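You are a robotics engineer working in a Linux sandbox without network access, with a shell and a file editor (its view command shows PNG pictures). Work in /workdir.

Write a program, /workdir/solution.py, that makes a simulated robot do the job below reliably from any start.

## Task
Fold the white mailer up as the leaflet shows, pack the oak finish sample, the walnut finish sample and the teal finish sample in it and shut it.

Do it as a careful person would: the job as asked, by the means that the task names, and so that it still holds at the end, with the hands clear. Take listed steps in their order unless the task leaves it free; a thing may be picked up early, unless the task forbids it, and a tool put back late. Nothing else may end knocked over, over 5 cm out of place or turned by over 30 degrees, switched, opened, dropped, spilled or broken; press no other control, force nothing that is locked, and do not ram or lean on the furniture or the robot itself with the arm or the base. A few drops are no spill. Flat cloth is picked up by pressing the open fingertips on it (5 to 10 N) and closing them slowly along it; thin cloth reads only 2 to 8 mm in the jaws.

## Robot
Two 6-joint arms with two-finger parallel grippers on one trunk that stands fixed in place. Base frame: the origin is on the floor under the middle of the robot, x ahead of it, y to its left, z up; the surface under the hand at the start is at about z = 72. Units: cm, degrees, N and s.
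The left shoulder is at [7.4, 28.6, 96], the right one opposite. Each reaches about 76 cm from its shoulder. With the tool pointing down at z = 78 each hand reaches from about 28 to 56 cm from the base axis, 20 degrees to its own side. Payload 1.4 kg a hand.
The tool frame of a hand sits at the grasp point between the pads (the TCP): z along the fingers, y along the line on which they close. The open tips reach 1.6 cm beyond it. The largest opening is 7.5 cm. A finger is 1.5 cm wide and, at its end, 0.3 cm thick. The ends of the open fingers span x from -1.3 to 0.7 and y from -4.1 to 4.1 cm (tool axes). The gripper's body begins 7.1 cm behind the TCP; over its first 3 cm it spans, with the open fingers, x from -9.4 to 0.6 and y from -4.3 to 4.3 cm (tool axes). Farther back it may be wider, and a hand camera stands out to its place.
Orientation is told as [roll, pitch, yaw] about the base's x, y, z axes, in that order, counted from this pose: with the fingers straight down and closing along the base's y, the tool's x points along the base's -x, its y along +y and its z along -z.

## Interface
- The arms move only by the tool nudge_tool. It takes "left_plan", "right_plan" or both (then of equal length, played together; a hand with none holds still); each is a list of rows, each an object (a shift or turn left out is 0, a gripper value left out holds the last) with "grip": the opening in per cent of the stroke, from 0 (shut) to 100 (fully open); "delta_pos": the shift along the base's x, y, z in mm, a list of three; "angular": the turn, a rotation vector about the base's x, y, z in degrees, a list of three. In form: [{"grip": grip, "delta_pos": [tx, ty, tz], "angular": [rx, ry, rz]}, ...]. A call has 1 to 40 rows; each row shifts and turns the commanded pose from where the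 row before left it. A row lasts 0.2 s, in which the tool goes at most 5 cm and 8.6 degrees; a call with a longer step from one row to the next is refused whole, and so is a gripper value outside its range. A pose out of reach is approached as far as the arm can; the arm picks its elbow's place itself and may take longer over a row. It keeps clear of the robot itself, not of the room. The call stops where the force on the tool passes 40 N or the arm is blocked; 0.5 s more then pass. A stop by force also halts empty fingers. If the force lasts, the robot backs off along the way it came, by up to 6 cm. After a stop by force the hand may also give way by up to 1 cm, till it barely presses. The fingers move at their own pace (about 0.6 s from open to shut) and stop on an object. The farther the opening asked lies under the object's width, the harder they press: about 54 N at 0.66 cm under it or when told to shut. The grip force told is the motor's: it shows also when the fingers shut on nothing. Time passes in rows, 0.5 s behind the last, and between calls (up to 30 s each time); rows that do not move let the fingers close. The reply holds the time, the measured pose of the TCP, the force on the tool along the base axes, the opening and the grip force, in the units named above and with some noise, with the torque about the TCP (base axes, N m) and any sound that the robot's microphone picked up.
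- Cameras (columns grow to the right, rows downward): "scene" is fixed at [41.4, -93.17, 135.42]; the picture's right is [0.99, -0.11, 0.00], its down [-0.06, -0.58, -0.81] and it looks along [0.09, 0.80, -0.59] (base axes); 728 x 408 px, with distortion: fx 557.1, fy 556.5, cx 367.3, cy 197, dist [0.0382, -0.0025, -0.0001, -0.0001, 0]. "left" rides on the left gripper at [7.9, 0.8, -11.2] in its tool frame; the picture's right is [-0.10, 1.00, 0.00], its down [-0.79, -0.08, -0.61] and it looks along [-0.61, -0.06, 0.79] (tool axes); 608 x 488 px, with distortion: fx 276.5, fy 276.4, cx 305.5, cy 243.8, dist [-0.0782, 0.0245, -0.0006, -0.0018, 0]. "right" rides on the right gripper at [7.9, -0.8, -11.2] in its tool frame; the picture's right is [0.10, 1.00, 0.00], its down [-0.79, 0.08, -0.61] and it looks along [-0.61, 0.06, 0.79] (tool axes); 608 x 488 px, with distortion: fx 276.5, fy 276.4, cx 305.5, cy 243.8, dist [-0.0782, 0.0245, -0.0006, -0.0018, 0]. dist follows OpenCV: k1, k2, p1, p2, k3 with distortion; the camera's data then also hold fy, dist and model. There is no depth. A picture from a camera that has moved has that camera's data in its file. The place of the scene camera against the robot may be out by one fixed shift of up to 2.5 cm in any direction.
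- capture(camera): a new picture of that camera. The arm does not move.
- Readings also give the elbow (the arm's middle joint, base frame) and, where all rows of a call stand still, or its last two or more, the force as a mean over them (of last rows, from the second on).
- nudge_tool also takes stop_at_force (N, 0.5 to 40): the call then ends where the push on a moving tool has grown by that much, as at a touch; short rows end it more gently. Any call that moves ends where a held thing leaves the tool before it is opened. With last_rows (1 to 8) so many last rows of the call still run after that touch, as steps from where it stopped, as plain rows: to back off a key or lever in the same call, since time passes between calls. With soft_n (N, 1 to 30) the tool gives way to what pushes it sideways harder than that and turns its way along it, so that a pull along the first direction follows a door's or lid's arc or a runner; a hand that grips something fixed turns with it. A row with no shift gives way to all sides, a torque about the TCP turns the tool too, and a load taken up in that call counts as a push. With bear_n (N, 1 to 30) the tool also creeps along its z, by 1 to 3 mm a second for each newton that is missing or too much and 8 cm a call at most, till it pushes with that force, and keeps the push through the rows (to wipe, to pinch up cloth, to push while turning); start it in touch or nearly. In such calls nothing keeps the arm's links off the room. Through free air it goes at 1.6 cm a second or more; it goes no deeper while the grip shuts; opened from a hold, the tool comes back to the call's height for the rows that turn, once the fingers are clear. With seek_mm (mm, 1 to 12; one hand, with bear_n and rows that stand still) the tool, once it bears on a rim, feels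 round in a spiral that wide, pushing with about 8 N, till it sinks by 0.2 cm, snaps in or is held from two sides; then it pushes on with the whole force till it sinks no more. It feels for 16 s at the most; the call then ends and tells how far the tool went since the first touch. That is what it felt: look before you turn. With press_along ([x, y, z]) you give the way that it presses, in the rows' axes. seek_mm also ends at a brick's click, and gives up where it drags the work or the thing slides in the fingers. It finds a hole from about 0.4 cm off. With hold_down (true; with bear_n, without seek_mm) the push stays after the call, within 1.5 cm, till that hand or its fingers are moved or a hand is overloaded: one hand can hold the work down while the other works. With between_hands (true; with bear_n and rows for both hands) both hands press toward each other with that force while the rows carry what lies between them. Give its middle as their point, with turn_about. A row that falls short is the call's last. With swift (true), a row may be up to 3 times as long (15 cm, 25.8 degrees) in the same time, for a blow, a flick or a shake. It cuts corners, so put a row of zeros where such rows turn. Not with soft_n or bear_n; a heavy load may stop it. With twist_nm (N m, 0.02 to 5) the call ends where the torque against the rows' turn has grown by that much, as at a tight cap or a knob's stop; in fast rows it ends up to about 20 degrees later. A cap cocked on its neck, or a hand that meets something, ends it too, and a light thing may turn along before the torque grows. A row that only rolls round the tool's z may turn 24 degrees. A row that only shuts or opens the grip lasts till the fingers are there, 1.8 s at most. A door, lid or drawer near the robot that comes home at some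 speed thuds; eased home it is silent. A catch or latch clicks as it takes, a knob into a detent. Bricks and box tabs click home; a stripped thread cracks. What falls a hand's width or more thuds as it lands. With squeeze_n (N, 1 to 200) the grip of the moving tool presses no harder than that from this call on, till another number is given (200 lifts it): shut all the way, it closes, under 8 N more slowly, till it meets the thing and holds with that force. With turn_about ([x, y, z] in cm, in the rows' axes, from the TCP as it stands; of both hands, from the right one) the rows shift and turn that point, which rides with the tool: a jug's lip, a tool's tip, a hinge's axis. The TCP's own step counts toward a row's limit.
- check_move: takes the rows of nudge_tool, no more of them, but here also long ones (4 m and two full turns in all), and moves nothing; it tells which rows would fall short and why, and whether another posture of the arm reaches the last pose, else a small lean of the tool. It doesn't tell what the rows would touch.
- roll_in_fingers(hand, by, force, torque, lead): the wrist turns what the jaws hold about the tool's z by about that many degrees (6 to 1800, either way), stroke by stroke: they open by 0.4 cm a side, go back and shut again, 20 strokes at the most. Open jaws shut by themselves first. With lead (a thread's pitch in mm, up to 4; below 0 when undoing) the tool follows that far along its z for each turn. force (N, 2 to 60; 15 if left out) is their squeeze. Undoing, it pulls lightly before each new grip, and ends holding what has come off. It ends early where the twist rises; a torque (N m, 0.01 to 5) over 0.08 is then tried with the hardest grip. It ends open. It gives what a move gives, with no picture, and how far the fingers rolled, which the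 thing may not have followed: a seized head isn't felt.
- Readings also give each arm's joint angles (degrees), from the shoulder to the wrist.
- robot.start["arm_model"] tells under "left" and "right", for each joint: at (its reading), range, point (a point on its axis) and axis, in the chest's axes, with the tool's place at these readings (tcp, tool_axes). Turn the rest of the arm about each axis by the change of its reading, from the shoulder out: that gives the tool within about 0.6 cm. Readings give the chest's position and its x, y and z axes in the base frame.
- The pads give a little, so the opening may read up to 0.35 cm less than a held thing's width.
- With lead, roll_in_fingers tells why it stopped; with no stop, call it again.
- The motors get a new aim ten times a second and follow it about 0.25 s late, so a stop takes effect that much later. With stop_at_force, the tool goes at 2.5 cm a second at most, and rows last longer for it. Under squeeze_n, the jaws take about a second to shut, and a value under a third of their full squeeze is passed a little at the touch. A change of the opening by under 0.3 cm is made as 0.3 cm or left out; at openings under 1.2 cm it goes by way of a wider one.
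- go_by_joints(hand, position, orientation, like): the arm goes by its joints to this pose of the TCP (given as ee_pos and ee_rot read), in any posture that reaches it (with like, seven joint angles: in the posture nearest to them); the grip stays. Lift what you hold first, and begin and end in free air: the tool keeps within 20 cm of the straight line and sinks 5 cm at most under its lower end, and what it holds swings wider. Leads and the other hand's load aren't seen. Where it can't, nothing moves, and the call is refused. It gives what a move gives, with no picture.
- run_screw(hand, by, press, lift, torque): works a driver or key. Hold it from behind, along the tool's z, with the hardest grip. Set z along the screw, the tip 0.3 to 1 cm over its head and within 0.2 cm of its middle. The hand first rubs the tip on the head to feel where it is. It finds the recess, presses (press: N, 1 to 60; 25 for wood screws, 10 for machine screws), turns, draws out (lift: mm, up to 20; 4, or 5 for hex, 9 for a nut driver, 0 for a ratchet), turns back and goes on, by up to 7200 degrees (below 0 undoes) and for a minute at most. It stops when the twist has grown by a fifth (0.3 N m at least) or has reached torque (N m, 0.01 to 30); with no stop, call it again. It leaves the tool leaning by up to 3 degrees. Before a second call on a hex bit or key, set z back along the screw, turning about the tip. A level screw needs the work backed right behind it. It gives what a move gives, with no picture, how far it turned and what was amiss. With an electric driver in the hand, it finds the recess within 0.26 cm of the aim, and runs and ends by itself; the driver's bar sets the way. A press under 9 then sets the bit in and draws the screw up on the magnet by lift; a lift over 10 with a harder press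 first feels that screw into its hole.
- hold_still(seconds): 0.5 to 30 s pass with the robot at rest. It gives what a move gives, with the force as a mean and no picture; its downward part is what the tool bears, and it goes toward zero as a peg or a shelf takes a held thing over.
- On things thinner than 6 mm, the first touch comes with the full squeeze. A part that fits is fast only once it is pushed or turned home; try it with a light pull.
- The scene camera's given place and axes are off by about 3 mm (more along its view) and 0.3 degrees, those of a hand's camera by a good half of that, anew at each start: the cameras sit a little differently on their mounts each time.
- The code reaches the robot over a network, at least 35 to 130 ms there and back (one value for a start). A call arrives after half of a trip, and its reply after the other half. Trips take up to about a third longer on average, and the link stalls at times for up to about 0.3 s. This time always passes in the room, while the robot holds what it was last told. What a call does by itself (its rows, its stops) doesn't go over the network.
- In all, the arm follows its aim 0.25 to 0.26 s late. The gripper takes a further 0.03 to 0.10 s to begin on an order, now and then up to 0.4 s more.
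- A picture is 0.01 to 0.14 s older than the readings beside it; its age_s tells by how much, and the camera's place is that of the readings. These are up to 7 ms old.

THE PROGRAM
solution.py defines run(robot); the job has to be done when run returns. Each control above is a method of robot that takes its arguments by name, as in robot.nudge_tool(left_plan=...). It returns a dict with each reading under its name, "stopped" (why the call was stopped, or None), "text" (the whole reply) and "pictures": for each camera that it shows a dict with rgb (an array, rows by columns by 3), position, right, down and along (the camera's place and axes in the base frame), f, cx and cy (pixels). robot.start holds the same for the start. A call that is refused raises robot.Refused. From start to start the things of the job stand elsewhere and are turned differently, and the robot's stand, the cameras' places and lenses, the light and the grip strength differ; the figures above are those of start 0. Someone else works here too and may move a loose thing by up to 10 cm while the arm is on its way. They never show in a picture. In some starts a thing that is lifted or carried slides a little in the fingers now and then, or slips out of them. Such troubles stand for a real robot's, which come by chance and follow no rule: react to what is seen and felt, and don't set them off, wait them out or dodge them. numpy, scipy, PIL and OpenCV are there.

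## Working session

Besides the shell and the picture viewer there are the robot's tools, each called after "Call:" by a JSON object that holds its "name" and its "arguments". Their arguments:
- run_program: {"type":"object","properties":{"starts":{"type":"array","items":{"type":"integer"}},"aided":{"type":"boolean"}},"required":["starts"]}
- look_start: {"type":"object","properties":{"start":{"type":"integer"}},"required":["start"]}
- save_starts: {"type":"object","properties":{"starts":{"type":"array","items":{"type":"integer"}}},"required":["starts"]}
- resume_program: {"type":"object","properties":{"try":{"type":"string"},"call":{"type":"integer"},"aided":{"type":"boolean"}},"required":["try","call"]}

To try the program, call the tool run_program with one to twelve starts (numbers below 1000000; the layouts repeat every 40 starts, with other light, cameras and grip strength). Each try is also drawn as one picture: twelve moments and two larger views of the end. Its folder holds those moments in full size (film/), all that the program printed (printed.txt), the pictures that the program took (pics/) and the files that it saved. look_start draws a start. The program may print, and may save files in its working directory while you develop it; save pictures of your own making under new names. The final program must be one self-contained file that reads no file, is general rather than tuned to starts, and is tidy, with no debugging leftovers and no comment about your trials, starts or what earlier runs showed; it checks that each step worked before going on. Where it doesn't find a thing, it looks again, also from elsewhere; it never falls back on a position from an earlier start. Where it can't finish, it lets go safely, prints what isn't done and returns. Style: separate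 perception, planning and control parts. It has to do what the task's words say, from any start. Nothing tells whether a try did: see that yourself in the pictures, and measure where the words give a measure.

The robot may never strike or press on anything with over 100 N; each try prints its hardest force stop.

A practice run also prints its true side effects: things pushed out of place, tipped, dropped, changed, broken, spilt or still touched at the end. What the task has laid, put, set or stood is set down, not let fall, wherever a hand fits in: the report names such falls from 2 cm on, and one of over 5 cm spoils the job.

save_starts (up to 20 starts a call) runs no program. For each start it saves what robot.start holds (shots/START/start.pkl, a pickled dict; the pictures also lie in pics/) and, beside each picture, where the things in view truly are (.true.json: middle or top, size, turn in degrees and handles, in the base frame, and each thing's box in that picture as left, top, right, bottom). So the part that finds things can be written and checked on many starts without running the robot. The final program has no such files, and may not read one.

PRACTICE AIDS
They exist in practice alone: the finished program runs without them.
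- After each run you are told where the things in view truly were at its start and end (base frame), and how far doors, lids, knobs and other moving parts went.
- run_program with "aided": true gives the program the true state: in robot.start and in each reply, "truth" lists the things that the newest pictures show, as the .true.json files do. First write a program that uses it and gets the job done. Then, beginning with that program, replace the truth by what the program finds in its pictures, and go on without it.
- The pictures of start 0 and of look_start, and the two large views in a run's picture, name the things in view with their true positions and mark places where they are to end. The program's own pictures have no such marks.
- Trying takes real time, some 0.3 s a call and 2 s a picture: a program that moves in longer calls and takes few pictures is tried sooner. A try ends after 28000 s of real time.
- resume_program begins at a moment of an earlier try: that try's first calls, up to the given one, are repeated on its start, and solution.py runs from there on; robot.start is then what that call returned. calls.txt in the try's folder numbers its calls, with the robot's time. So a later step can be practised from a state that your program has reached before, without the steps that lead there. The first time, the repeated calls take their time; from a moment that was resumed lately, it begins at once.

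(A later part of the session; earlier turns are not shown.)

```bash
cd /workdir && wc -l src/* off.py build.py && cat off.py
```

```text
   89 src/a_geometry.py
  178 src/b_models.py
  303 src/c_perception.py
  237 src/d_control.py
  158 src/e_plan.py
  812 src/f_job.py
   27 src/g_run.py
   67 off.py
   26 build.py
 1897 total
"""offline check: off.py START [-v] [seed]"""
import sys,pickle,numpy as np,os,glob
sys.path.insert(0,'/workdir/tmp')
import model as M; from geo import truth,start,mframe
from scipy.spatial.transform import Rotation as Rot
PLAT=dict(p=M.box((-20,15),(-36,36),(79,85.3)))
VERB='-v' in sys.argv;CARDS='-c' in sys.argv
class Fake:
    class Refused(Exception): pass
    def __init__(s,n,seed):
        st=start(n);s.start=st;s.T=truth(n);s.t=0;s.seed=seed;s.out=[];s.hist=[]
        s.P={h:M.H(M.rmat(st[h+'_ee_rot']),st[h+'_ee_pos']) for h in M.KIN}; s.q={h:np.delete(st[h+'_joint angles'],2) for h in M.KIN}; s.o={h:7.5 for h in M.KIN}
    def attach(s,job,g):
        s.job=job;s.g=g;tr=job.tracker;c,a=mframe(s.T);p=np.r_[c,g['wrap'](np.degrees(a)+90)]
        if s.seed: tr.state[3:]+=np.random.default_rng(s.seed).normal(size=36)*np.tile(g['Arm'].SPREAD,2)
        ex=tr.expect
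        def expect(*a): ex(*a);tr.state[:3]=p;tr.expect=ex
        tr.expect=expect
        def samples(h,plane,span):
            return {k:np.r_[np.array(s.T[k+' finish sample']['centre'][:2])-plane[:2,3],s.T[k+' finish sample']['yaw']] for k in g['SAMPLES']}
        job.eyes.samples=samples;job.eyes.sample_at=lambda h,t:g['SAMPLES'][len(job.packed)]
        aim=g['Arm'].aim;s.miss=s.lean=0
        def aim0(arm,goal,force,point,joints,error):
            c,j=aim(arm,goal,force*0,point,joints,error);T=arm.true_tool(j+arm.sag(j),error)
            s.miss=max(s.miss,np.linalg.norm(g['apply'](T@g['inverse'](goal),point)-point));s.lean=max(s.lean,np.linalg.norm(g['turn_vector'](T[:3,:3]@goal[:3,:3].T)));return c,j
        g['Arm'].aim=aim0
    def reply(s):
        r=dict(t=round(s.t,1),stopped=None,text='',pictures={})
        for h in M.KIN:
            r.update({h+'_ee_pos':s.P[h][:3,3].copy(),h+'_ee_rot':Rot.from_matrix(s.P[h][:3,:3]@M.R0).as_euler('xyz',degrees=True),h+'_opening':s.o[h],h+'_joint angles':np.insert(s.q[h],2,0)})
        w=s.g['caller']() or ''
        if w.startswith(('pick','pack')): r['right_opening']=max(5.2,s.o['right'])
        if w.startswith('hold_side'): r['left_opening']=r['right_opening']=.9
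        if w.startswith('press_hom'): r['text']='click click'
        if w.startswith('lift_edge'): s.job.tracker.angles['base']=12
        return r
    def hold_still(s,seconds): s.t+=seconds;return s.reply()
    def nudge_tool(s,left_plan=None,right_plan=None,**kw):
        pl={h:p for h,p in (('left',left_plan),('right',right_plan)) if p}; n=len(next(iter(pl.values()))); s.t+=0.2*n+0.6;g=s.g;tr=s.job.tracker
        cl=(99,'','');pc=(99,'');err=0;low=(99,'');lim={h:99 for h in pl};cards={};S_={'left':1,'right':-1}
        PP=g['panel_poses'](tr.angles);ob={k:M.ap(g['on_table'](tr.place)@PP[k],[[x,y,z] for x,y in P.outline for z in(0,.3)]) for k,P in g['PANELS'].items()}
        ob.update({k:M.ap(g['on_table'](v),M.box((-4,4),(-2.6,2.6),(0,3))) for k,v in s.job.samples.items() if k not in s.job.packed})
        for i in range(n):
            for h,p in pl.items():
                r=p[i];T=s.P[h];T[:3,3]+=np.array(r.get('delta_pos',[0,0,0]))/10;T[:3,:3]=Rot.from_rotvec(r.get('angular',[0,0,0]),degrees=True).as_matrix()@T[:3,:3]
                if 'grip' in r: s.o[h]=r['grip']*0.075
                s.q[h],e=M.KIN[h].ik(T,s.q[h]);err=max(err,e);lim[h]=min(lim[h],np.abs(s.q[h][:,None]-M.KIN[h].lim).min())
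            if i%2==0 or i==n-1:
                S={h:M.arm_shapes(h,s.q[h],s.o[h]) for h in M.KIN}
                cl=min(cl,M.clearance(S['left'],S['right'],skip=()))
                for h in pl:
                    pc=min(pc,M.clearance({k:v for k,v in S[h].items() if k not in('upper','elbow')},PLAT,skip=())[:2])
                    pc=min(pc,(min(v[:,0].min() for k,v in S[h].items() if k in('cam','rod','motor','m5','rail'))-11,'x11'))
                    arm=tr.arms[S_[h]];Tt=arm.true_tool(s.q[h]+arm.sag(s.q[h]),tr.error(S_[h]));hs={k:M.ap(Tt,v) for k,v in M.hand_shapes(s.o[h]).items()}
                    low=min(low,min((v[:,2].min()-72,k) for k,v in hs.items() if k not in('f1','f2')))
                    if CARDS:
                        for k,v in ob.items():
                            d=M.clearance(hs,{k:v},skip=())
                            if d[0]<.6: key=h[0]+'.'+(k if ' ' not in k else ''.join(w[0] for w in k.split()))+('' if d[1] in('f1','f2') else ':'+d[1]);cards[key]=min(cards.get(key,9),d[0])
        bad=err>0.1 or s.miss>.3 or cl[0]<2.5 or pc[0]<2 or low[0]<0.5
        if bad or VERB or cards or s.lean>2: print('!!' if bad else '  ',g['caller'](),*(['ik%.1f'%err]*bool(err>.1)+['miss%.1f'%s.miss]*bool(s.miss>.3)+['lean%.0f'%s.lean]*bool(s.lean>2)+['arms %.1f %s %s'%cl]*(cl[0]<4)+['plat %.1f %s'%pc]*bool(pc[0]<3)+['low %.1f %s'%low]*bool(low[0]<1)),*['%s%s'%(k,'' if d<.05 else '~%.1f'%d) for k,d in cards.items()],*[f'{h[0]}{np.round(s.q[h]).astype(int)}' for h in pl if bad or VERB],np.round(tr.place) if bad else '')
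        s.miss=s.lean=0
        return s.reply()
if __name__=='__main__':
    a=[int(x) for x in sys.argv[1:] if x[0]!='-'];os.chdir('/tmp');open('log.txt','w')
    src=''.join(open(f).read() for f in sorted(glob.glob('/workdir/src/[a-z]_*.py')))+open('/workdir/dev.py').read()+'FAKE=True\n'
    f=Fake(a[0],a[1] if len(a)>1 else 0);g={};exec(compile(src,'/workdir/solution.py','exec'),g);g['run'](f);print('time',round(f.t))
```

```bash
cd /workdir && cat src/f_job.py
```

```text
Stage = namedtuple("Stage", "text steps done")


class Job:
    """The steps of the job. Each ends by looking whether it worked, and may be begun anew."""

    def __init__(self, robot):
        self.tracker = Tracker(robot.start)
        self.hands = Hands(robot, self.tracker)
        self.eyes = Eyes(robot, self.tracker, self.hands)
        self.samples = {}
        self.board = []
        self.packed = []
        self.locked = set()
        self.holder = None
        self.origin = None
        self.site = None

    # ---- looking

    def see(self, s, viewpoints=(), frame=None, **options):
        """Looks at the mailer from where the hand is or from each viewpoint, till it is found."""
        for viewpoint in viewpoints or [None]:
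            if viewpoint:
                self.hands.move({s: viewpoint}, wait=1, frame=frame)
                self.hands.settle(s)
            fit = self.eyes.look(s, **options)
            if fit:
                return fit
        raise Trouble("the mailer was not found")

    def folded(self, angles, shift=0.4, turn=2):
        """Notes what the last moves should have done."""
        self.tracker.expect(self.tracker.place, shift, turn)
        self.tracker.angles.update(angles)

    def require(self, name, least, most=180):
        if not least <= self.tracker.angles[name] <= most:
            raise Trouble(f"the {name} stands at {self.tracker.angles[name]:.0f} degrees")

    def withdraw(self):
        """Lets go of everything and takes both hands up and clear."""
        hands = self.hands
        with suppress(Trouble):
            self.put_back()
        for s in sorted(NAME, key=lambda s: s == self.holder):
            with suppress(Trouble):
                if hands.tip(s)[2] < 15 or hands.opening(s) < 3:
                    self.let_go(s)
            for _ in range(3):
                with suppress(Trouble):
                    x, y, z = hands.tip(s)
                    behind = x > -3 and self.tracker.angles["back wall"] > 20 and abs(y) < 18
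                    under_tuck = self.tracker.angles["lid"] > 20 and x < -5
                    aside = s * max((15 if under_tuck else 10) - s * y, 0) * Y
                    here = hands.stance(s)
                    raised = here.shifted(max((27 if behind else 17) - z, 0) * Z)
                    hands.move({s: [here.shifted(aside) if under_tuck else raised,
                                    raised.shifted(min(-5 - x, 0) * X + aside)]})
                    hands.unwind(s, overview(s))
                    hands.settle(s)
                    break

    def recover(self):
        """Finds out anew where the mailer is and how it is folded."""
        self.withdraw()
        loose, others = doubts(self.tracker.angles, self.locked)
        self.folded({}, 1, 4)
        found = [s for s in NAME if self.eyes.look(s, loose, others, shift=15, turn=60)]
        if not found:
            self.see(LEFT, [overview(LEFT).shifted((-3, y, 8)) for y in (0, 12)], loose=loose, others=others, shift=25, turn=180)

    def survey(self):
        """Finds the blank and the samples; the varied views also tell the arms' errors."""
        hands, tracker = self.hands, self.tracker
        tracker.expect(np.r_[apply(hands.tool(LEFT, WORLD), (-13, 8, 0))[:2], 0], 3, 10)
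        try:
            self.see(LEFT, shift=26, turn=180)
        except Trouble:
            self.see(LEFT, [tip_at(vec(30, y, 102), tilted(), 7.5) for y in (12, 28, 42)], WORLD, shift=30, turn=180)
        middle = on_table(np.r_[np.clip(tracker.place[:2], (38, 5), (45, 20)), 0])
        for x, y, z, yaw, to_x, to_y in ((-8, 10, 20, 0, 0, 8), (-6, 13, 14, 10, 0, 42),
                                         (-2, 14, 19, -65, 0, 15), (-9, 11, 21, -10, -15, 0)):
            hands.move({s: tip_at(vec(x, s * y, z), tilted(s * yaw, to_x, s * to_y), 7.5) for s in NAME},
                       wait=1, frame=middle)
            for s in NAME:
                hands.settle(s)
                self.eyes.look(s)
        self.find_samples(SAMPLES)
        self.board = list(self.samples.values())

    def find_samples(self, names):
        """Looks over the table's right part till these samples are found."""
        plane, missing = pose(p=(42, -18, TABLE + BOARD + SAMPLE[2])), set(names)
        for x, y, yaw in ((33, -20, 0), (33, -10, 0), (33, -30, 0), (27, -22, 0), (40, -28, 40), (38, -14, -25)):
            self.hands.move({RIGHT: tip_at(vec(x, y, 95), tilted(yaw), 7.5)}, wait=1, frame=WORLD)
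            self.hands.settle(RIGHT)
            for name, place in self.eyes.samples(RIGHT, plane, 32).items():
                self.samples[name] = place + (*plane[:2, 3], 0)
                missing.discard(name)
            if not missing:
                return
        raise Trouble(f"the {' and the '.join(sorted(missing))} sample was not found")

    # ---- the flat blank

    def turn_blank(self):
        """Slides the blank so that its front wall faces the right arm and its lid the left."""
        if self.tracker.angles["back wall"] > 30:
            return
        slack = 0
        for tolerance in (7, 7, 7, 7, 8, 10, 12, 12):
            place = self.tracker.place
            end = plan_stroke(place, vec(41, 11, 80), self.board)
            if abs(wrap(place[2] - 80)) < tolerance and np.linalg.norm(end[:2] - place[:2]) < 2.2:
                return
            end[2] += np.clip(end[2] - place[2], -slack, slack)
            self.stroke(place, end)
            slack = min(0.4 * abs(wrap(end[2] - self.tracker.place[2])), 7)
        raise Trouble("the blank does not follow the fingers")

    def stroke(self, start, end):
        """Drags the blank with a fingertip of each hand."""
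        hands, load = self.hands, 9
        offset = np.clip(vec(41, 14) - start[:2], -4, 4) * (abs(end[2] - start[2]) < 1)
        spots = {s: [np.r_[place[:2] + offset, TABLE + CARD]
                     + rot(Z, place[2] - (start[2] + end[2]) / 2) @ Y * s * (10.5 - 0.4 * np.linalg.norm(offset))
                     for place in np.linspace(start, end, 9)] for s in NAME}
        paths = {s: [tip_at(spot, tilted(0, 0, s * 12)) for spot in spots[s]] for s in NAME}
        pulls = {s: [load * (0.4 * unit(way) - Z) for way in np.gradient(spots[s], axis=0) + 1e-6] for s in NAME}
        hands.move({s: [paths[s][0].shifted(z * Z) for z in (8, 1.5)] for s in NAME}, frame=WORLD)
        hands.move({s: [paths[s][0], paths[s][0].pressing(-load * Z)] for s in NAME}, step=0.8, frame=WORLD)
        hands.move({s: [target.pressing(pull) for target, pull in zip(paths[s], pulls[s])] for s in NAME},
                   step=2, wait=1, frame=WORLD)
        for _ in range(3):
            lags = {s: (spots[s][-1] - hands.tip(s, WORLD)) * (1, 1, 0) for s in NAME}
            if max(map(np.linalg.norm, lags.values())) < 0.5:
                break
            hands.move({s: hands.target[s].shifted(0.5 * lags[s]).pressing(hands.target[s].force + lags[s].clip(-1.5, 1.5) * 1.6)
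                        for s in NAME}, step=1, wait=1, frame=WORLD)
        hands.move({s: [paths[s][-1].pressing(-load * Z), paths[s][-1].shifted(1.5 * Z)] for s in NAME},
                   step=2.5, frame=WORLD)
        self.tracker.expect(end, 1.5, 5)
        self.see_blank()

    def see_blank(self):
        middle = on_table(np.r_[np.clip(self.tracker.place[:2], (36, 5), (45, 20)), 0])
        self.hands.move({s: overview(s) for s in NAME}, wait=1, frame=middle)
        if not [s for s in NAME if self.eyes.look(s)]:
            self.see(LEFT, [overview(LEFT).shifted((-3, y, 8)) for y in (0, 12)], middle, shift=25, turn=180)

    # ---- front and back wall

    def stand_back_wall(self):
        """The back wall is held down while the rest of the blank is turned over it; tipped
        back, the blank is left with its back wall standing and its front wall raised a little."""
        hands, arc = self.hands, Arc(vec(5.65, -3.5, 0.15), -X, Z)
        if self.tracker.angles["back wall"] > 30:
            return

        def left(point, lean):
            return tip_at(point, leaning(lean, ramp(lean, (15, 50), (-4, 5)), -90))

        def right(point, lean):
            return tip_at(point, leaning(lean, 170, 90))

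        def under(a):
            point = arc.point(a, ramp(a, (5, 30, 80, 120), (16.3, 15.7, 11.6, 10.3)), 0.4)
            return right(np.maximum(point, (-99, -99, 0.9)), ramp(a, (5, 60, 100, 140), (42, 50, 45, 40)))

        def inside(a):
            point = arc.point(a, ramp(a, (0, 50, 90), (4.65, 11, 13)), -0.15) * (1, 0, 1)
            return left(point, ramp(a, (0, 40, 90), (22, 25, 50)))

        hold = left(vec(10.3, 0, 0.45), 55)
        hands.move({LEFT: hold.shifted(8 * Z), RIGHT: right(vec(-14, -3.5, 12), 10)})
        hands.press(LEFT, hold, 12)
        self.lift_edge(right(vec(-14, -3.5, 14), 10))
        hands.move({RIGHT: [right(vec(-15, -3.5, 3), 35), right(vec(-13.5, -3.5, 0.7), 42),
                            right(vec(-10.7, -3.5, 0.9), 42)]}, step=2.5)
        hands.move({RIGHT: [under(a) for a in range(8, 80, 7)]}, step=2.5)
        hands.swing(RIGHT, arc, 76, 134, under, (3, 5), 12, step=2.5)
        hands.dwell(6)
        hands.move({RIGHT: [under(a) for a in range(124, 66, -7)]}, step=2.5)
        hands.move({LEFT: [hold, left(vec(10.5, 0, 4), 55), inside(90)]}, step=2)
        angles = range(75, 0, -7)
        hands.move({LEFT: [inside(a) for a in angles], RIGHT: [under(max(a - 9, 0)) for a in angles]}, step=1.5)
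        hold = left(vec(1, 0, 0.35), 22)
        hands.move({LEFT: [hold, hold.pressing(-18 * Z)]}, step=0.7)
        self.holder = LEFT
        self.tracker.expect(self.tracker.place + 0.7 * hands.frame[:3, 0], 0.6, 2)
        self.folded({"base": 0, "back wall": 62, "front wall": 12})

    def lift_edge(self, viewpoint):
        """Pushes a pad against the blank's front edge and takes the edge up by friction, till it stays up."""
        hands, place, length, top = self.hands, self.tracker.place, 17.78, 42
        hold = hands.aimed(LEFT)
        for force, load, lean, y in ((7.5, 4, 9, -3.5), (8.5, 3, 13, -2.5), (6.5, 5, 7, -4.5), (9, 4, 11, -3),
                                     (7.5, 2, 15, -4), (8, 5, 9, -3.5), (6, 3, 11, -2.5), (None,) * 4):
            if self.tracker.angles["base"] > 6:
                return
            if force is None or np.linalg.norm(self.tracker.place[:2] - place[:2]) > 2:
                raise Trouble("the blank's edge does not come up")
            arc = Arc(vec(5.65, y, 0), -X, Z)

            def pad(a, radius=length):
                return tip_at(arc.point(a, radius), tilted(-103, -lean, 5), 7.5, -X)

            beside = pad(0, length + 0.9)
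            hands.move({RIGHT: [beside.shifted(4 * Z), beside.shifted(1.3 * Z)]})
            hands.move({RIGHT: beside.shifted(-0.5 * Z)}, step=0.7)
            hands.move({RIGHT: pad(0).pressing(force * X - load * Z), LEFT: hold.pressing(hold.force - 0.2 * force * X)},
                       step=1)
            hands.move({RIGHT: [pad(a).pressing(arc.normal(a) - force * arc.along(a)) for a in np.arange(6.4, top + 1, 4.5)]},
                       step=1.5)
            hands.move({RIGHT: pad(top).pressing(3 * arc.along(top)), LEFT: hold}, step=1.5)
            self.folded({}, 0.3, 1.5)
            self.see(RIGHT, [viewpoint.opened(7.5)], loose={"base": 7}, others=[{"base": 12}])

    def fold_front_wall(self):
        hands, arc, low = self.hands, front_wall_arc(-3.5), leaning(42, 170, 90)

        def push(a):
            attitude = leaning(ramp(a, (30, 60, 110, 140), (42, 30, 32, 38)), 170, 90)
            return tip_at(arc.point(a, ramp(a, (30, 140), (5, 4.7)), 0.4), attitude)

        if self.tracker.angles["front wall"] >= 74:
            return
        if self.holder:
            self.eyes.look(RIGHT, {"back wall": 5, "front wall": 4})
        else:
            hold = tip_at(vec(1, 0, 0.35), leaning(22, -4, -90))
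            hands.move({LEFT: [tip_at(vec(-6, 6, 17), tilted(-70, 0, 10)), hold.shifted((-3, 0, 11))],
                        RIGHT: tip_at(vec(-17, -5, 12), tilted(-60, -15, 0))})
            hands.move({LEFT: [hold.shifted((-1.5, 0, 5)), hold.shifted(1.5 * Z)]})
            hands.move({LEFT: [hold, hold.pressing(-18 * Z)]}, step=0.7)
            self.holder = LEFT
            hands.move({RIGHT: [tip_at(vec(x, -3.5, z), low) for x, z in ((-15, 3), (-13.5, 0.3), (-11.5, 0.3))]}, step=2.5)
        hands.move({RIGHT: tip_at(vec(-10.2, -3.5, 0.8), low).pressing(X)}, step=1.5)
        peak = hands.swing(RIGHT, arc, 20, 148, push, (5.5, 8.5), 16)
        hands.dwell(15)
        hands.move({RIGHT: [push(a) for a in range(140, 69, -10)]
                    + [tip_at(vec(-11, -3.5, 6), leaning(35, 170, 90)), self.front_view()]}, step=2.5, wait=1)
        self.folded({"front wall": 0.6 * min(peak, 138)})
        self.see(RIGHT, loose={"back wall": 8, "front wall": 7}, others=[{"back wall": 0, "front wall": 0}])
        self.require("front wall", 74)

    @staticmethod
    def front_view():
        return tip_at(vec(-15, -2, 17), tilted(-20, -10, 0), 7.5)

    def fold_back_wall(self):
        """A side wall only locks if the back wall stands all but square by itself."""
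        for dwell in (15, 25):
            if self.holder or self.tracker.angles["back wall"] < 86.5:
                self.crease_back_wall(dwell)
        self.require("back wall", 83)

    def crease_back_wall(self, dwell):
        """The right hand stops the mailer at the foot of its front wall while the left bears on the back wall."""
        hands, arc = self.hands, back_wall_arc(0)

        def push(a):
            return tip_at(arc.point(a, ramp(a, (60, 100), (6.8, 5.8)), 0.4), leaning(ramp(a, (60, 140), (55, 25)), 5, -90))

        stop = tip_at(vec(-6.2, 0, 0.7), leaning(58, 170, 90))
        hands.move({RIGHT: [self.front_view(), stop.shifted((-5, 0, 4)), stop.shifted((-2.3, 0, 0.3))]})
        hands.move({RIGHT: stop}, step=1.5)
        if self.holder:
            hold = hands.aimed(LEFT).pressing(0)
            hands.move({LEFT: [hold, hold.shifted((1, 0, 3)), hold.shifted((3, 0, 12))]}, step=2.5)
            self.holder = None
        if hands.tip(LEFT)[0] < 9:
            hands.move({LEFT: [tip_at(vec(-2, 6, 26), tilted(-70, 5, 20))] * int(hands.tip(LEFT)[0] < 0)
                        + [tip_at(vec(6, 0, 26), tilted(-80, 15, 22)), tip_at(vec(21, 0, 25), tilted(-80, 25, 25)),
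                           tip_at(vec(20, 0, 14), tilted(-82, 42, 15))]}, step=4.5)
        hands.move({LEFT: tip_at(vec(14, 0, 7.5), leaning(55, 5, -90))}, step=4.5)
        hands.swing(LEFT, arc, self.tracker.angles["back wall"] - 5, 140, push, (3, 6), 16)
        for force in (8, 14, 18, 22):
            angle = arc.polar(hands.tip(LEFT), 0.3)[0]
            hands.move({LEFT: push(angle + 1).pressing(force * unit(vec(-0.35, 0, -1)))}, step=0.7, wait=2)
        hands.dwell(dwell)
        hands.move({LEFT: [push(a) for a in range(140, 75, -10)] + [tip_at(vec(13, 0, 8), leaning(45, 5, -90))]},
< truncated lines 284-540 >
...angles[wing] < 82:
                self.swing_wing(s)
                self.folded({wing: 90})
                self.see(s, [overview(s)], loose={"lid": 3, wing: 10})
        self.require(wing, 82)

    def swing_wing(self, s):
        hands, arc = self.hands, Arc(vec(5.3, s * 8.75, 12.4), s * Y, -X)

        def push(a, behind=0.5):
            point = arc.point(a, ramp(a, (0, 25, 110, 150), (4, 4.7, 4.6, 4.2)), behind)
            return tip_at(point, level_hand(s, ramp(a, (0, 45, 90, 170), (15, 35, 30, 60))))

        angle = self.tracker.angles[f"{NAME[s]} wing"]
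        start = push(angle, 2.7)
        hands.move({s: [start.shifted((-6, s * 7.5, 1)), start.shifted((0, s * 4.5, 0)), start]})
        hands.swing(s, arc, angle, 172, push, (2.3, 4), 22, behind=0.5, step=1.2)
        hands.dwell(8)
        hands.move({s: [push(a, 1) for a in (155, 125, 100, 75)] + [push(70).shifted((-2, s * 5, 2))]}, step=2.5)

    def hold_for_shutting(self):
        self.hold_side_wall(LEFT, tip_at(vec(-1.7, 9.4, 5.2), tilted(0, -54, 0)))

    def fold_tuck(self):
        """The flap's spring is what keeps the lid shut, so it is creased no more than it has to be."""
        for attempt in range(3):
            if self.tracker.angles["tuck"] < 52:
                self.swing_tuck(105 + 8 * attempt)
                self.folded({"tuck": 63})
                self.see(RIGHT, [[tip_at(vec(-5, -14, 19), tilted(20, -15, -35), 4), overview(RIGHT)]],
                         loose={"lid": 3, "tuck": 10})
        self.require("tuck", 52)

    def swing_tuck(self, peak):
        """The jaws turn the tuck flap square; the upper finger then pushes it on."""
        hands, arc = self.hands, Arc(vec(5.65, -3.5, 17.65), Z, -X)

        def fork(a):
            c, s = cos_sin(ramp(a, (0, 50), (56, 42)))
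            z = s * Y - c * arc.along(a)
            x = -c * Y - s * arc.along(a)
            return np.c_[x, np.cross(z, x), z]

        def grip(a, opening=0):
            return tip_at(arc.point(a, 3.9), fork(a), opening)

        def push(a, opening=2.4):
            return tip_at(arc.point(a, 4.1, 0.15) + 0.6 * X, fork(78), opening, Z)

        start = self.tracker.angles["tuck"]
        hands.move({RIGHT: [tip_at(vec(0, -18, 22), fork(10), 4), grip(start, 4).drawn_back(7), grip(start, 4)]}, step=2.5)
        hands.move({RIGHT: grip(start)}, wait=4, squeeze_n=20)
        hands.move({RIGHT: [grip(a) for a in np.linspace(start, 80, 9)]}, turn=5, wait=2)
        hands.move({RIGHT: [push(82, 0.8).pressing(3 * arc.normal(82)), push(84).pressing(5 * arc.normal(84))]},
                   step=0.6, wait=1, squeeze_n=200)
        angle, force = 82, 5.5
        for _ in range(12):
            goal = min(angle + 12, peak)
            hands.move({RIGHT: push(goal).pressing(force * arc.normal((angle + goal) / 2))}, step=0.8, wait=1)
            finger = apply(hands.tool(RIGHT), apply(inverse(push(goal).pose), push(goal).point))
            reached, radius = arc.polar(finger - 0.6 * X)
            if reached >= peak - 3 or (force >= 11 or reached > peak - 10) and reached < angle + 2:
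                break
            angle, force = reached, np.clip(force + 2 * np.radians(goal - reached) * radius, 0, 11)
        hands.move({RIGHT: [push(a) for a in (95, 80, 65)] + [push(65).drawn_back(6)]}, step=1.5)

    # ---- samples

    def grips(self, name, height=BOARD):
        return sample_grips(self.tracker.arms[RIGHT], self.tracker.error(RIGHT), self.samples[name], height)

    def grip(self, name, height=BOARD):
        return best_grip(self.grips(name, height), apply(self.hands.frame, outline(self.tracker.angles)))

    def packing_order(self):
        """A sample that has to be drawn nearer waits till those in its way are gone."""
        with suppress(Trouble, KeyError):
            return sorted(SAMPLES, key=lambda name: np.linalg.norm(self.grip(name).draw).round())
        return SAMPLES

    def pack(self, name):
        hands = self.hands
        hands.move({LEFT: overview(LEFT)})
        for height in (BOARD, 0, BOARD, 0):
            if self.pick(name, height):
                break
        else:
            raise Trouble(f"the {name} sample could not be picked up")
        level = CARD + len(self.packed) * SAMPLE[2]
        down = tip_at(vec(0.6, -1, level + 0.65), tilted(0, -35, 0))
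        over = down.shifted((8.9 - level) * Z - 0.8 * X)
        hands.move({RIGHT: BESIDE})
        self.folded({}, 0.2, 1)
        self.see(LEFT, loose={"lid": 2})
        for paths in ({LEFT: PACKING_VIEW}, {RIGHT: over}, {RIGHT: down.shifted(1.2 * Z)}):
            if hands.opening(RIGHT) < 4:
                raise Trouble(f"the {name} sample slipped out of the fingers")
            hands.move(paths)
        hands.move({RIGHT: down.pressing(-2 * Z)}, step=0.7, wait=1)
        hands.move({RIGHT: down.opened(6.8)}, wait=3)
        self.origin = None
        hands.move({RIGHT: [over.opened(6.8), BESIDE.opened(7.5)]})
        if not self.in_mailer(name):
            raise Trouble(f"the {name} sample is not seen in the mailer")

    def in_mailer(self, name):
        """Looks whether a sample lies on top of those already packed."""
        self.hands.move({LEFT: PACKING_VIEW}, wait=1)
        top = vec(0.6, -1, CARD + (len(self.packed) + 1) * SAMPLE[2])
        if self.eyes.sample_at(LEFT, self.hands.frame @ pose(p=top)) == name:
            self.packed.append(name)
        return name in self.packed

    def close_in(self, name, height):
        """Looks at a sample from close by, and draws it nearer if need be. Returns the frame of the grip."""
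        hands = self.hands
        for _ in range(6):
            x, y, _ = self.samples[name]
            grip = self.grip(name, height)
            hands.move({RIGHT: tip_at(vec(-2.5, 0, 10), tilted(0, -25, 0), 7.5)}, wait=1,
                       frame=pose(p=grip.draw * -0.5) @ grip.site)
            hands.settle(RIGHT)
            place = self.eyes.samples(RIGHT, pose(p=(x, y, TABLE + height + SAMPLE[2])), 16).get(name)
            if place is None:
                self.find_samples([name])
                continue
            self.samples[name] = place + (x, y, 0)
            seen = self.grip(name, height)
            if seen.draw.any():
                self.draw_nearer(name, seen.draw, height)
            elif abs(seen.site - grip.site)[:2].max() < 2.5 and seen.site[:3, 0] @ grip.site[:3, 0] > 0.9:
                return seen.site
        raise Trouble(f"the {name} sample could not be brought within reach")

    def draw_nearer(self, name, shift, height):
        """Reaches over a sample with both fingertips and slides it toward the shoulder."""
        hands, distance = self.hands, np.linalg.norm(shift)
        site = on_table((*self.samples[name][:2], np.degrees(np.arctan2(-shift[1], -shift[0]))))

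        def tips(x, z):
            return tip_at(vec(x, 0, height + z), tilted(0, -32, 0), 5)

        hands.move({RIGHT: [tips(2, 9), tips(5, 3.5)]}, frame=site)
        hands.move({RIGHT: [tips(5, 0.9), tips(3.7 - distance, 0.8)]}, step=1, wait=1, frame=site)
        hands.move({RIGHT: [tips(5 - distance, 1), tips(4 - distance, 8)]}, step=2.5, frame=site)
        self.samples[name] = self.samples[name] + shift

    def pick(self, name, height):
        """Takes a sample that lies `height` over the table by its long sides."""
        hands, site, shut = self.hands, self.close_in(name, height), SAMPLE_GRIP.opened(0)
        hands.move({RIGHT: SAMPLE_GRIP.shifted(2.5 * Z)}, frame=site)
        hands.move({RIGHT: SAMPLE_GRIP}, step=0.6, wait=1, frame=site)
        hands.move({RIGHT: shut}, wait=4, frame=site, squeeze_n=40)
        self.origin = hands.target[RIGHT]
        hands.move({RIGHT: shut.shifted(3.5 * Z)}, step=1.5, wait=1, frame=site)
        if abs(hands.opening(RIGHT) - SAMPLE[1]) < 0.6:
            return True
        if hands.opening(RIGHT) > 1:
            hands.move({RIGHT: [shut] + [SAMPLE_GRIP] * 4}, step=1, frame=site)
        hands.move({RIGHT: SAMPLE_GRIP.shifted(6 * Z)}, frame=site)
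        return False

    def put_back(self):
        """Sets a sample that is still in the jaws down where it was taken from."""
        hands, origin, self.origin = self.hands, self.origin, None
        if origin and abs(hands.opening(RIGHT) - SAMPLE[1]) < 0.6:
            here = hands.stance(RIGHT, WORLD)
            raised = here.shifted(max(TABLE + 9.5 - hands.tip(RIGHT, WORLD)[2], 0) * Z)
            hands.move({RIGHT: [raised, origin.shifted(7 * Z), origin.shifted(1.5 * Z)]}, frame=WORLD)
            hands.move({RIGHT: origin}, step=0.6, wait=1, frame=WORLD)
            hands.move({RIGHT: [origin.opened(7.4)] * 4 + [origin.opened(7.4).shifted(6 * Z)]}, frame=WORLD)

    def ready_to_pack(self):
        self.let_go(RIGHT)
        self.hands.move({RIGHT: BESIDE.shifted(2.5 * Z).opened(7.5)})

    # ---- shutting

    def crease_lid(self):
        """The left hand draws the lid most of the way down, while the right stops the mailer at
        its front. Let go, the lid stays half shut."""
        hands, start, flat = self.hands, self.tracker.angles["lid"], level_hand(LEFT, 35, 52)
        lower = -np.sign(flat[2, 1])

        def hook(a, push=2, bear=0):
            across = spot_at(vec(0.65, 0.8 * lower, -0.6), LID.point(a, 11.15) + Y, flat)
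            top = spot_at(vec(0.3, 0.25 * lower, 1.6), LID.point(a, 9.4, 0.15), flat)
            shift = ramp(a, (52, 70), (0, 1)) * (top.pose - across.pose)[:3, 3]
            return across.shifted(shift).pressing(push * LID.normal(a) - bear * LID.along(a))

        hands.unwind(RIGHT, PARKED)
        if self.holder:
            self.let_go(LEFT)
        if start > 42:
            return
        above = hook(start, 0)
        hands.move({LEFT: [tip_at(vec(-3, 15, 18), level_hand(LEFT, 45, 50)), above.shifted((-3, 6, 5)), above.shifted(2.5 * Z)],
                    RIGHT: [at_front(-8, 4.5, -10), at_front(-7.5, 3.7), at_front(-6.2, 3.7)]})
        hands.move({LEFT: hook(start, 0, 2)}, step=1, wait=1)
        hands.move({LEFT: [hook(a, 2, ramp(a, (15, 45), (2, 0.5))) for a in np.linspace(start, 52, 11)[1:]]}, step=1)
        hands.move({RIGHT: [at_front(-7.5, 3.7), at_front(-8, 4.5, -12), PARKED]}, step=2.5)
        hands.move({LEFT: [hook(a) for a in range(58, 89, 5)]}, step=1, wait=2)
        hands.move({LEFT: [hook(80, 1), hook(70, 1), hook(58, 0), hook(50, 0).shifted((1, 2, 4)), overview(LEFT)]},
                   step=2, wait=1)
        self.folded({"lid": 50, "tuck": 57}, 0.5, 2)
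        self.see(LEFT, loose={"lid": 6, "tuck": 5}, others=AJAR[-1:])
        self.require("lid", 38)

    def shut_lid(self):
        """The left hand stands behind the mailer as a stop, while the right tucks the flap in and presses the lid down."""
        hands = self.hands

        def on_lid(a, force):
            x, _, z = LID.point(a, 9.2, 0.3)
            return at_front(x, z, lean=30).pressing(force * LID.normal(a))

        hands.move({LEFT: [PROP.shifted((-8, 14, 19)), PROP.shifted((1.5, 3, 15)), PROP.shifted((1.5, 0, 1.5))]})
        hands.move({LEFT: [PROP.shifted(0.6 * Z), PROP, PROP.pressing(-10 * Z)]}, step=0.7)
        if self.tracker.angles["lid"] < 62:
            self.guide_tuck()
        lid = self.tracker.angles["lid"]
        hands.move({RIGHT: [at_front(-7, 15, -4, 40), on_lid(lid, 0).shifted(2.5 * Z)]}, step=2.5)
        hands.move({RIGHT: [on_lid(a, 2.5) for a in np.linspace(lid, 90, 5)]}, step=1, wait=1)
        for force in (6, 12):
            hands.move({RIGHT: on_lid(90, force)}, step=0.7, wait=2)
        hands.dwell(15)
        hands.move({RIGHT: [on_lid(90, 0), on_lid(90, 0).shifted((1, -1, 9)), PARKED.shifted(7 * Z)],
                    LEFT: [PROP, PROP.shifted((1.5, 0, 2)), PROP.shifted((1.5, 3, 15))]}, step=2)
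        hands.move({LEFT: [PROP.shifted((-8, 14, 19)), overview(LEFT)]})
        hands.unwind(RIGHT, overview(RIGHT))
        self.folded({"lid": 90, "tuck": 90}, 0.6, 3)
        self.see(RIGHT, loose={"lid": 3}, others=AJAR)
        self.require("lid", 85)

    def guide_tuck(self):
        """Bends the tuck flap back and leads it down behind the front wall; the lid goes along."""
        hands, lid, rest = self.hands, self.tracker.angles["lid"], self.tracker.angles["tuck"]
        level, torque = min(lid, 50), 13
        hands.move({RIGHT: [on_tuck(lid, rest, 6, 3.5).shifted(-10 * Y), on_tuck(lid, rest, 4.8, 2)]}, step=2.5)
        hands.move({RIGHT: [on_tuck(lid + t * (level - lid), rest + t * (116 - rest), 4.8 - 0.4 * t,
                                    torques=(3, 3 + t * (torque - 3))) for t in np.linspace(0, 1, 7)]}, step=0.8, wait=1)
        for lid in (level, level, 55, 60, 64, 67):
            aimed = hands.aimed(RIGHT)
            torque = np.clip(torque + 9 * (aimed.point - hands.tip(RIGHT)) @ unit(aimed.force), 5, 32)
            hands.move({RIGHT: on_tuck(lid, ramp(lid, (58, 67), (116, 112)), ramp(lid, (50, 67), (4.4, 3.7)),
                                       torques=(ramp(lid, (50, 67), (3, 14)), torque))}, step=0.8, wait=1)
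        hands.move({RIGHT: [on_tuck(67, 102, 3.6, torques=(6, 4)), on_tuck(67, 100, 3, 2), at_front(-8, 12, -3)]}, step=1)
        self.folded({"lid": 66, "tuck": 101})

    def stages(self):
        """What is to be done, by which steps, and how to tell that it is done after all.
        Each stage can begin anew with both hands free."""
        def least(*names):
            return min(self.tracker.angles[name] for name in names)

        yield Stage("find the mailer and the samples", [self.survey], lambda: False)
        yield Stage("fold the front and the back wall",
                    [self.turn_blank, self.stand_back_wall, self.fold_front_wall, self.fold_back_wall],
                    lambda: least("front wall", "back wall") >= 74)
        yield Stage("lock the right wall", [self.hold_front_wall, partial(self.fold_ears, RIGHT), self.square_walls,
                                            partial(self.lock_wall, RIGHT)], lambda: RIGHT in self.locked)
        yield Stage("lock the left wall", [self.move_to_middle, partial(self.fold_ears, LEFT),
                                           partial(self.clear_wing, LEFT), partial(self.lock_wall, LEFT)],
                    lambda: LEFT in self.locked)
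        yield Stage("fold the left wing", [self.move_to_middle, partial(self.fold_wing, LEFT), self.ready_to_pack],
                    lambda: least("left wing") >= 82)
        for name in self.packing_order():
            yield Stage(f"pack the {name} sample", [self.keep_in_place, partial(self.pack, name)],
                        partial(self.in_mailer, name))
        yield Stage("fold the right wing and the tuck flap",
                    [self.keep_in_place, self.hold_for_shutting, partial(self.fold_wing, RIGHT), self.fold_tuck],
                    lambda: least("right wing") >= 82 and least("tuck") >= 52)
        yield Stage("shut the lid", [self.crease_lid, self.shut_lid], lambda: least("lid") >= 85)
```

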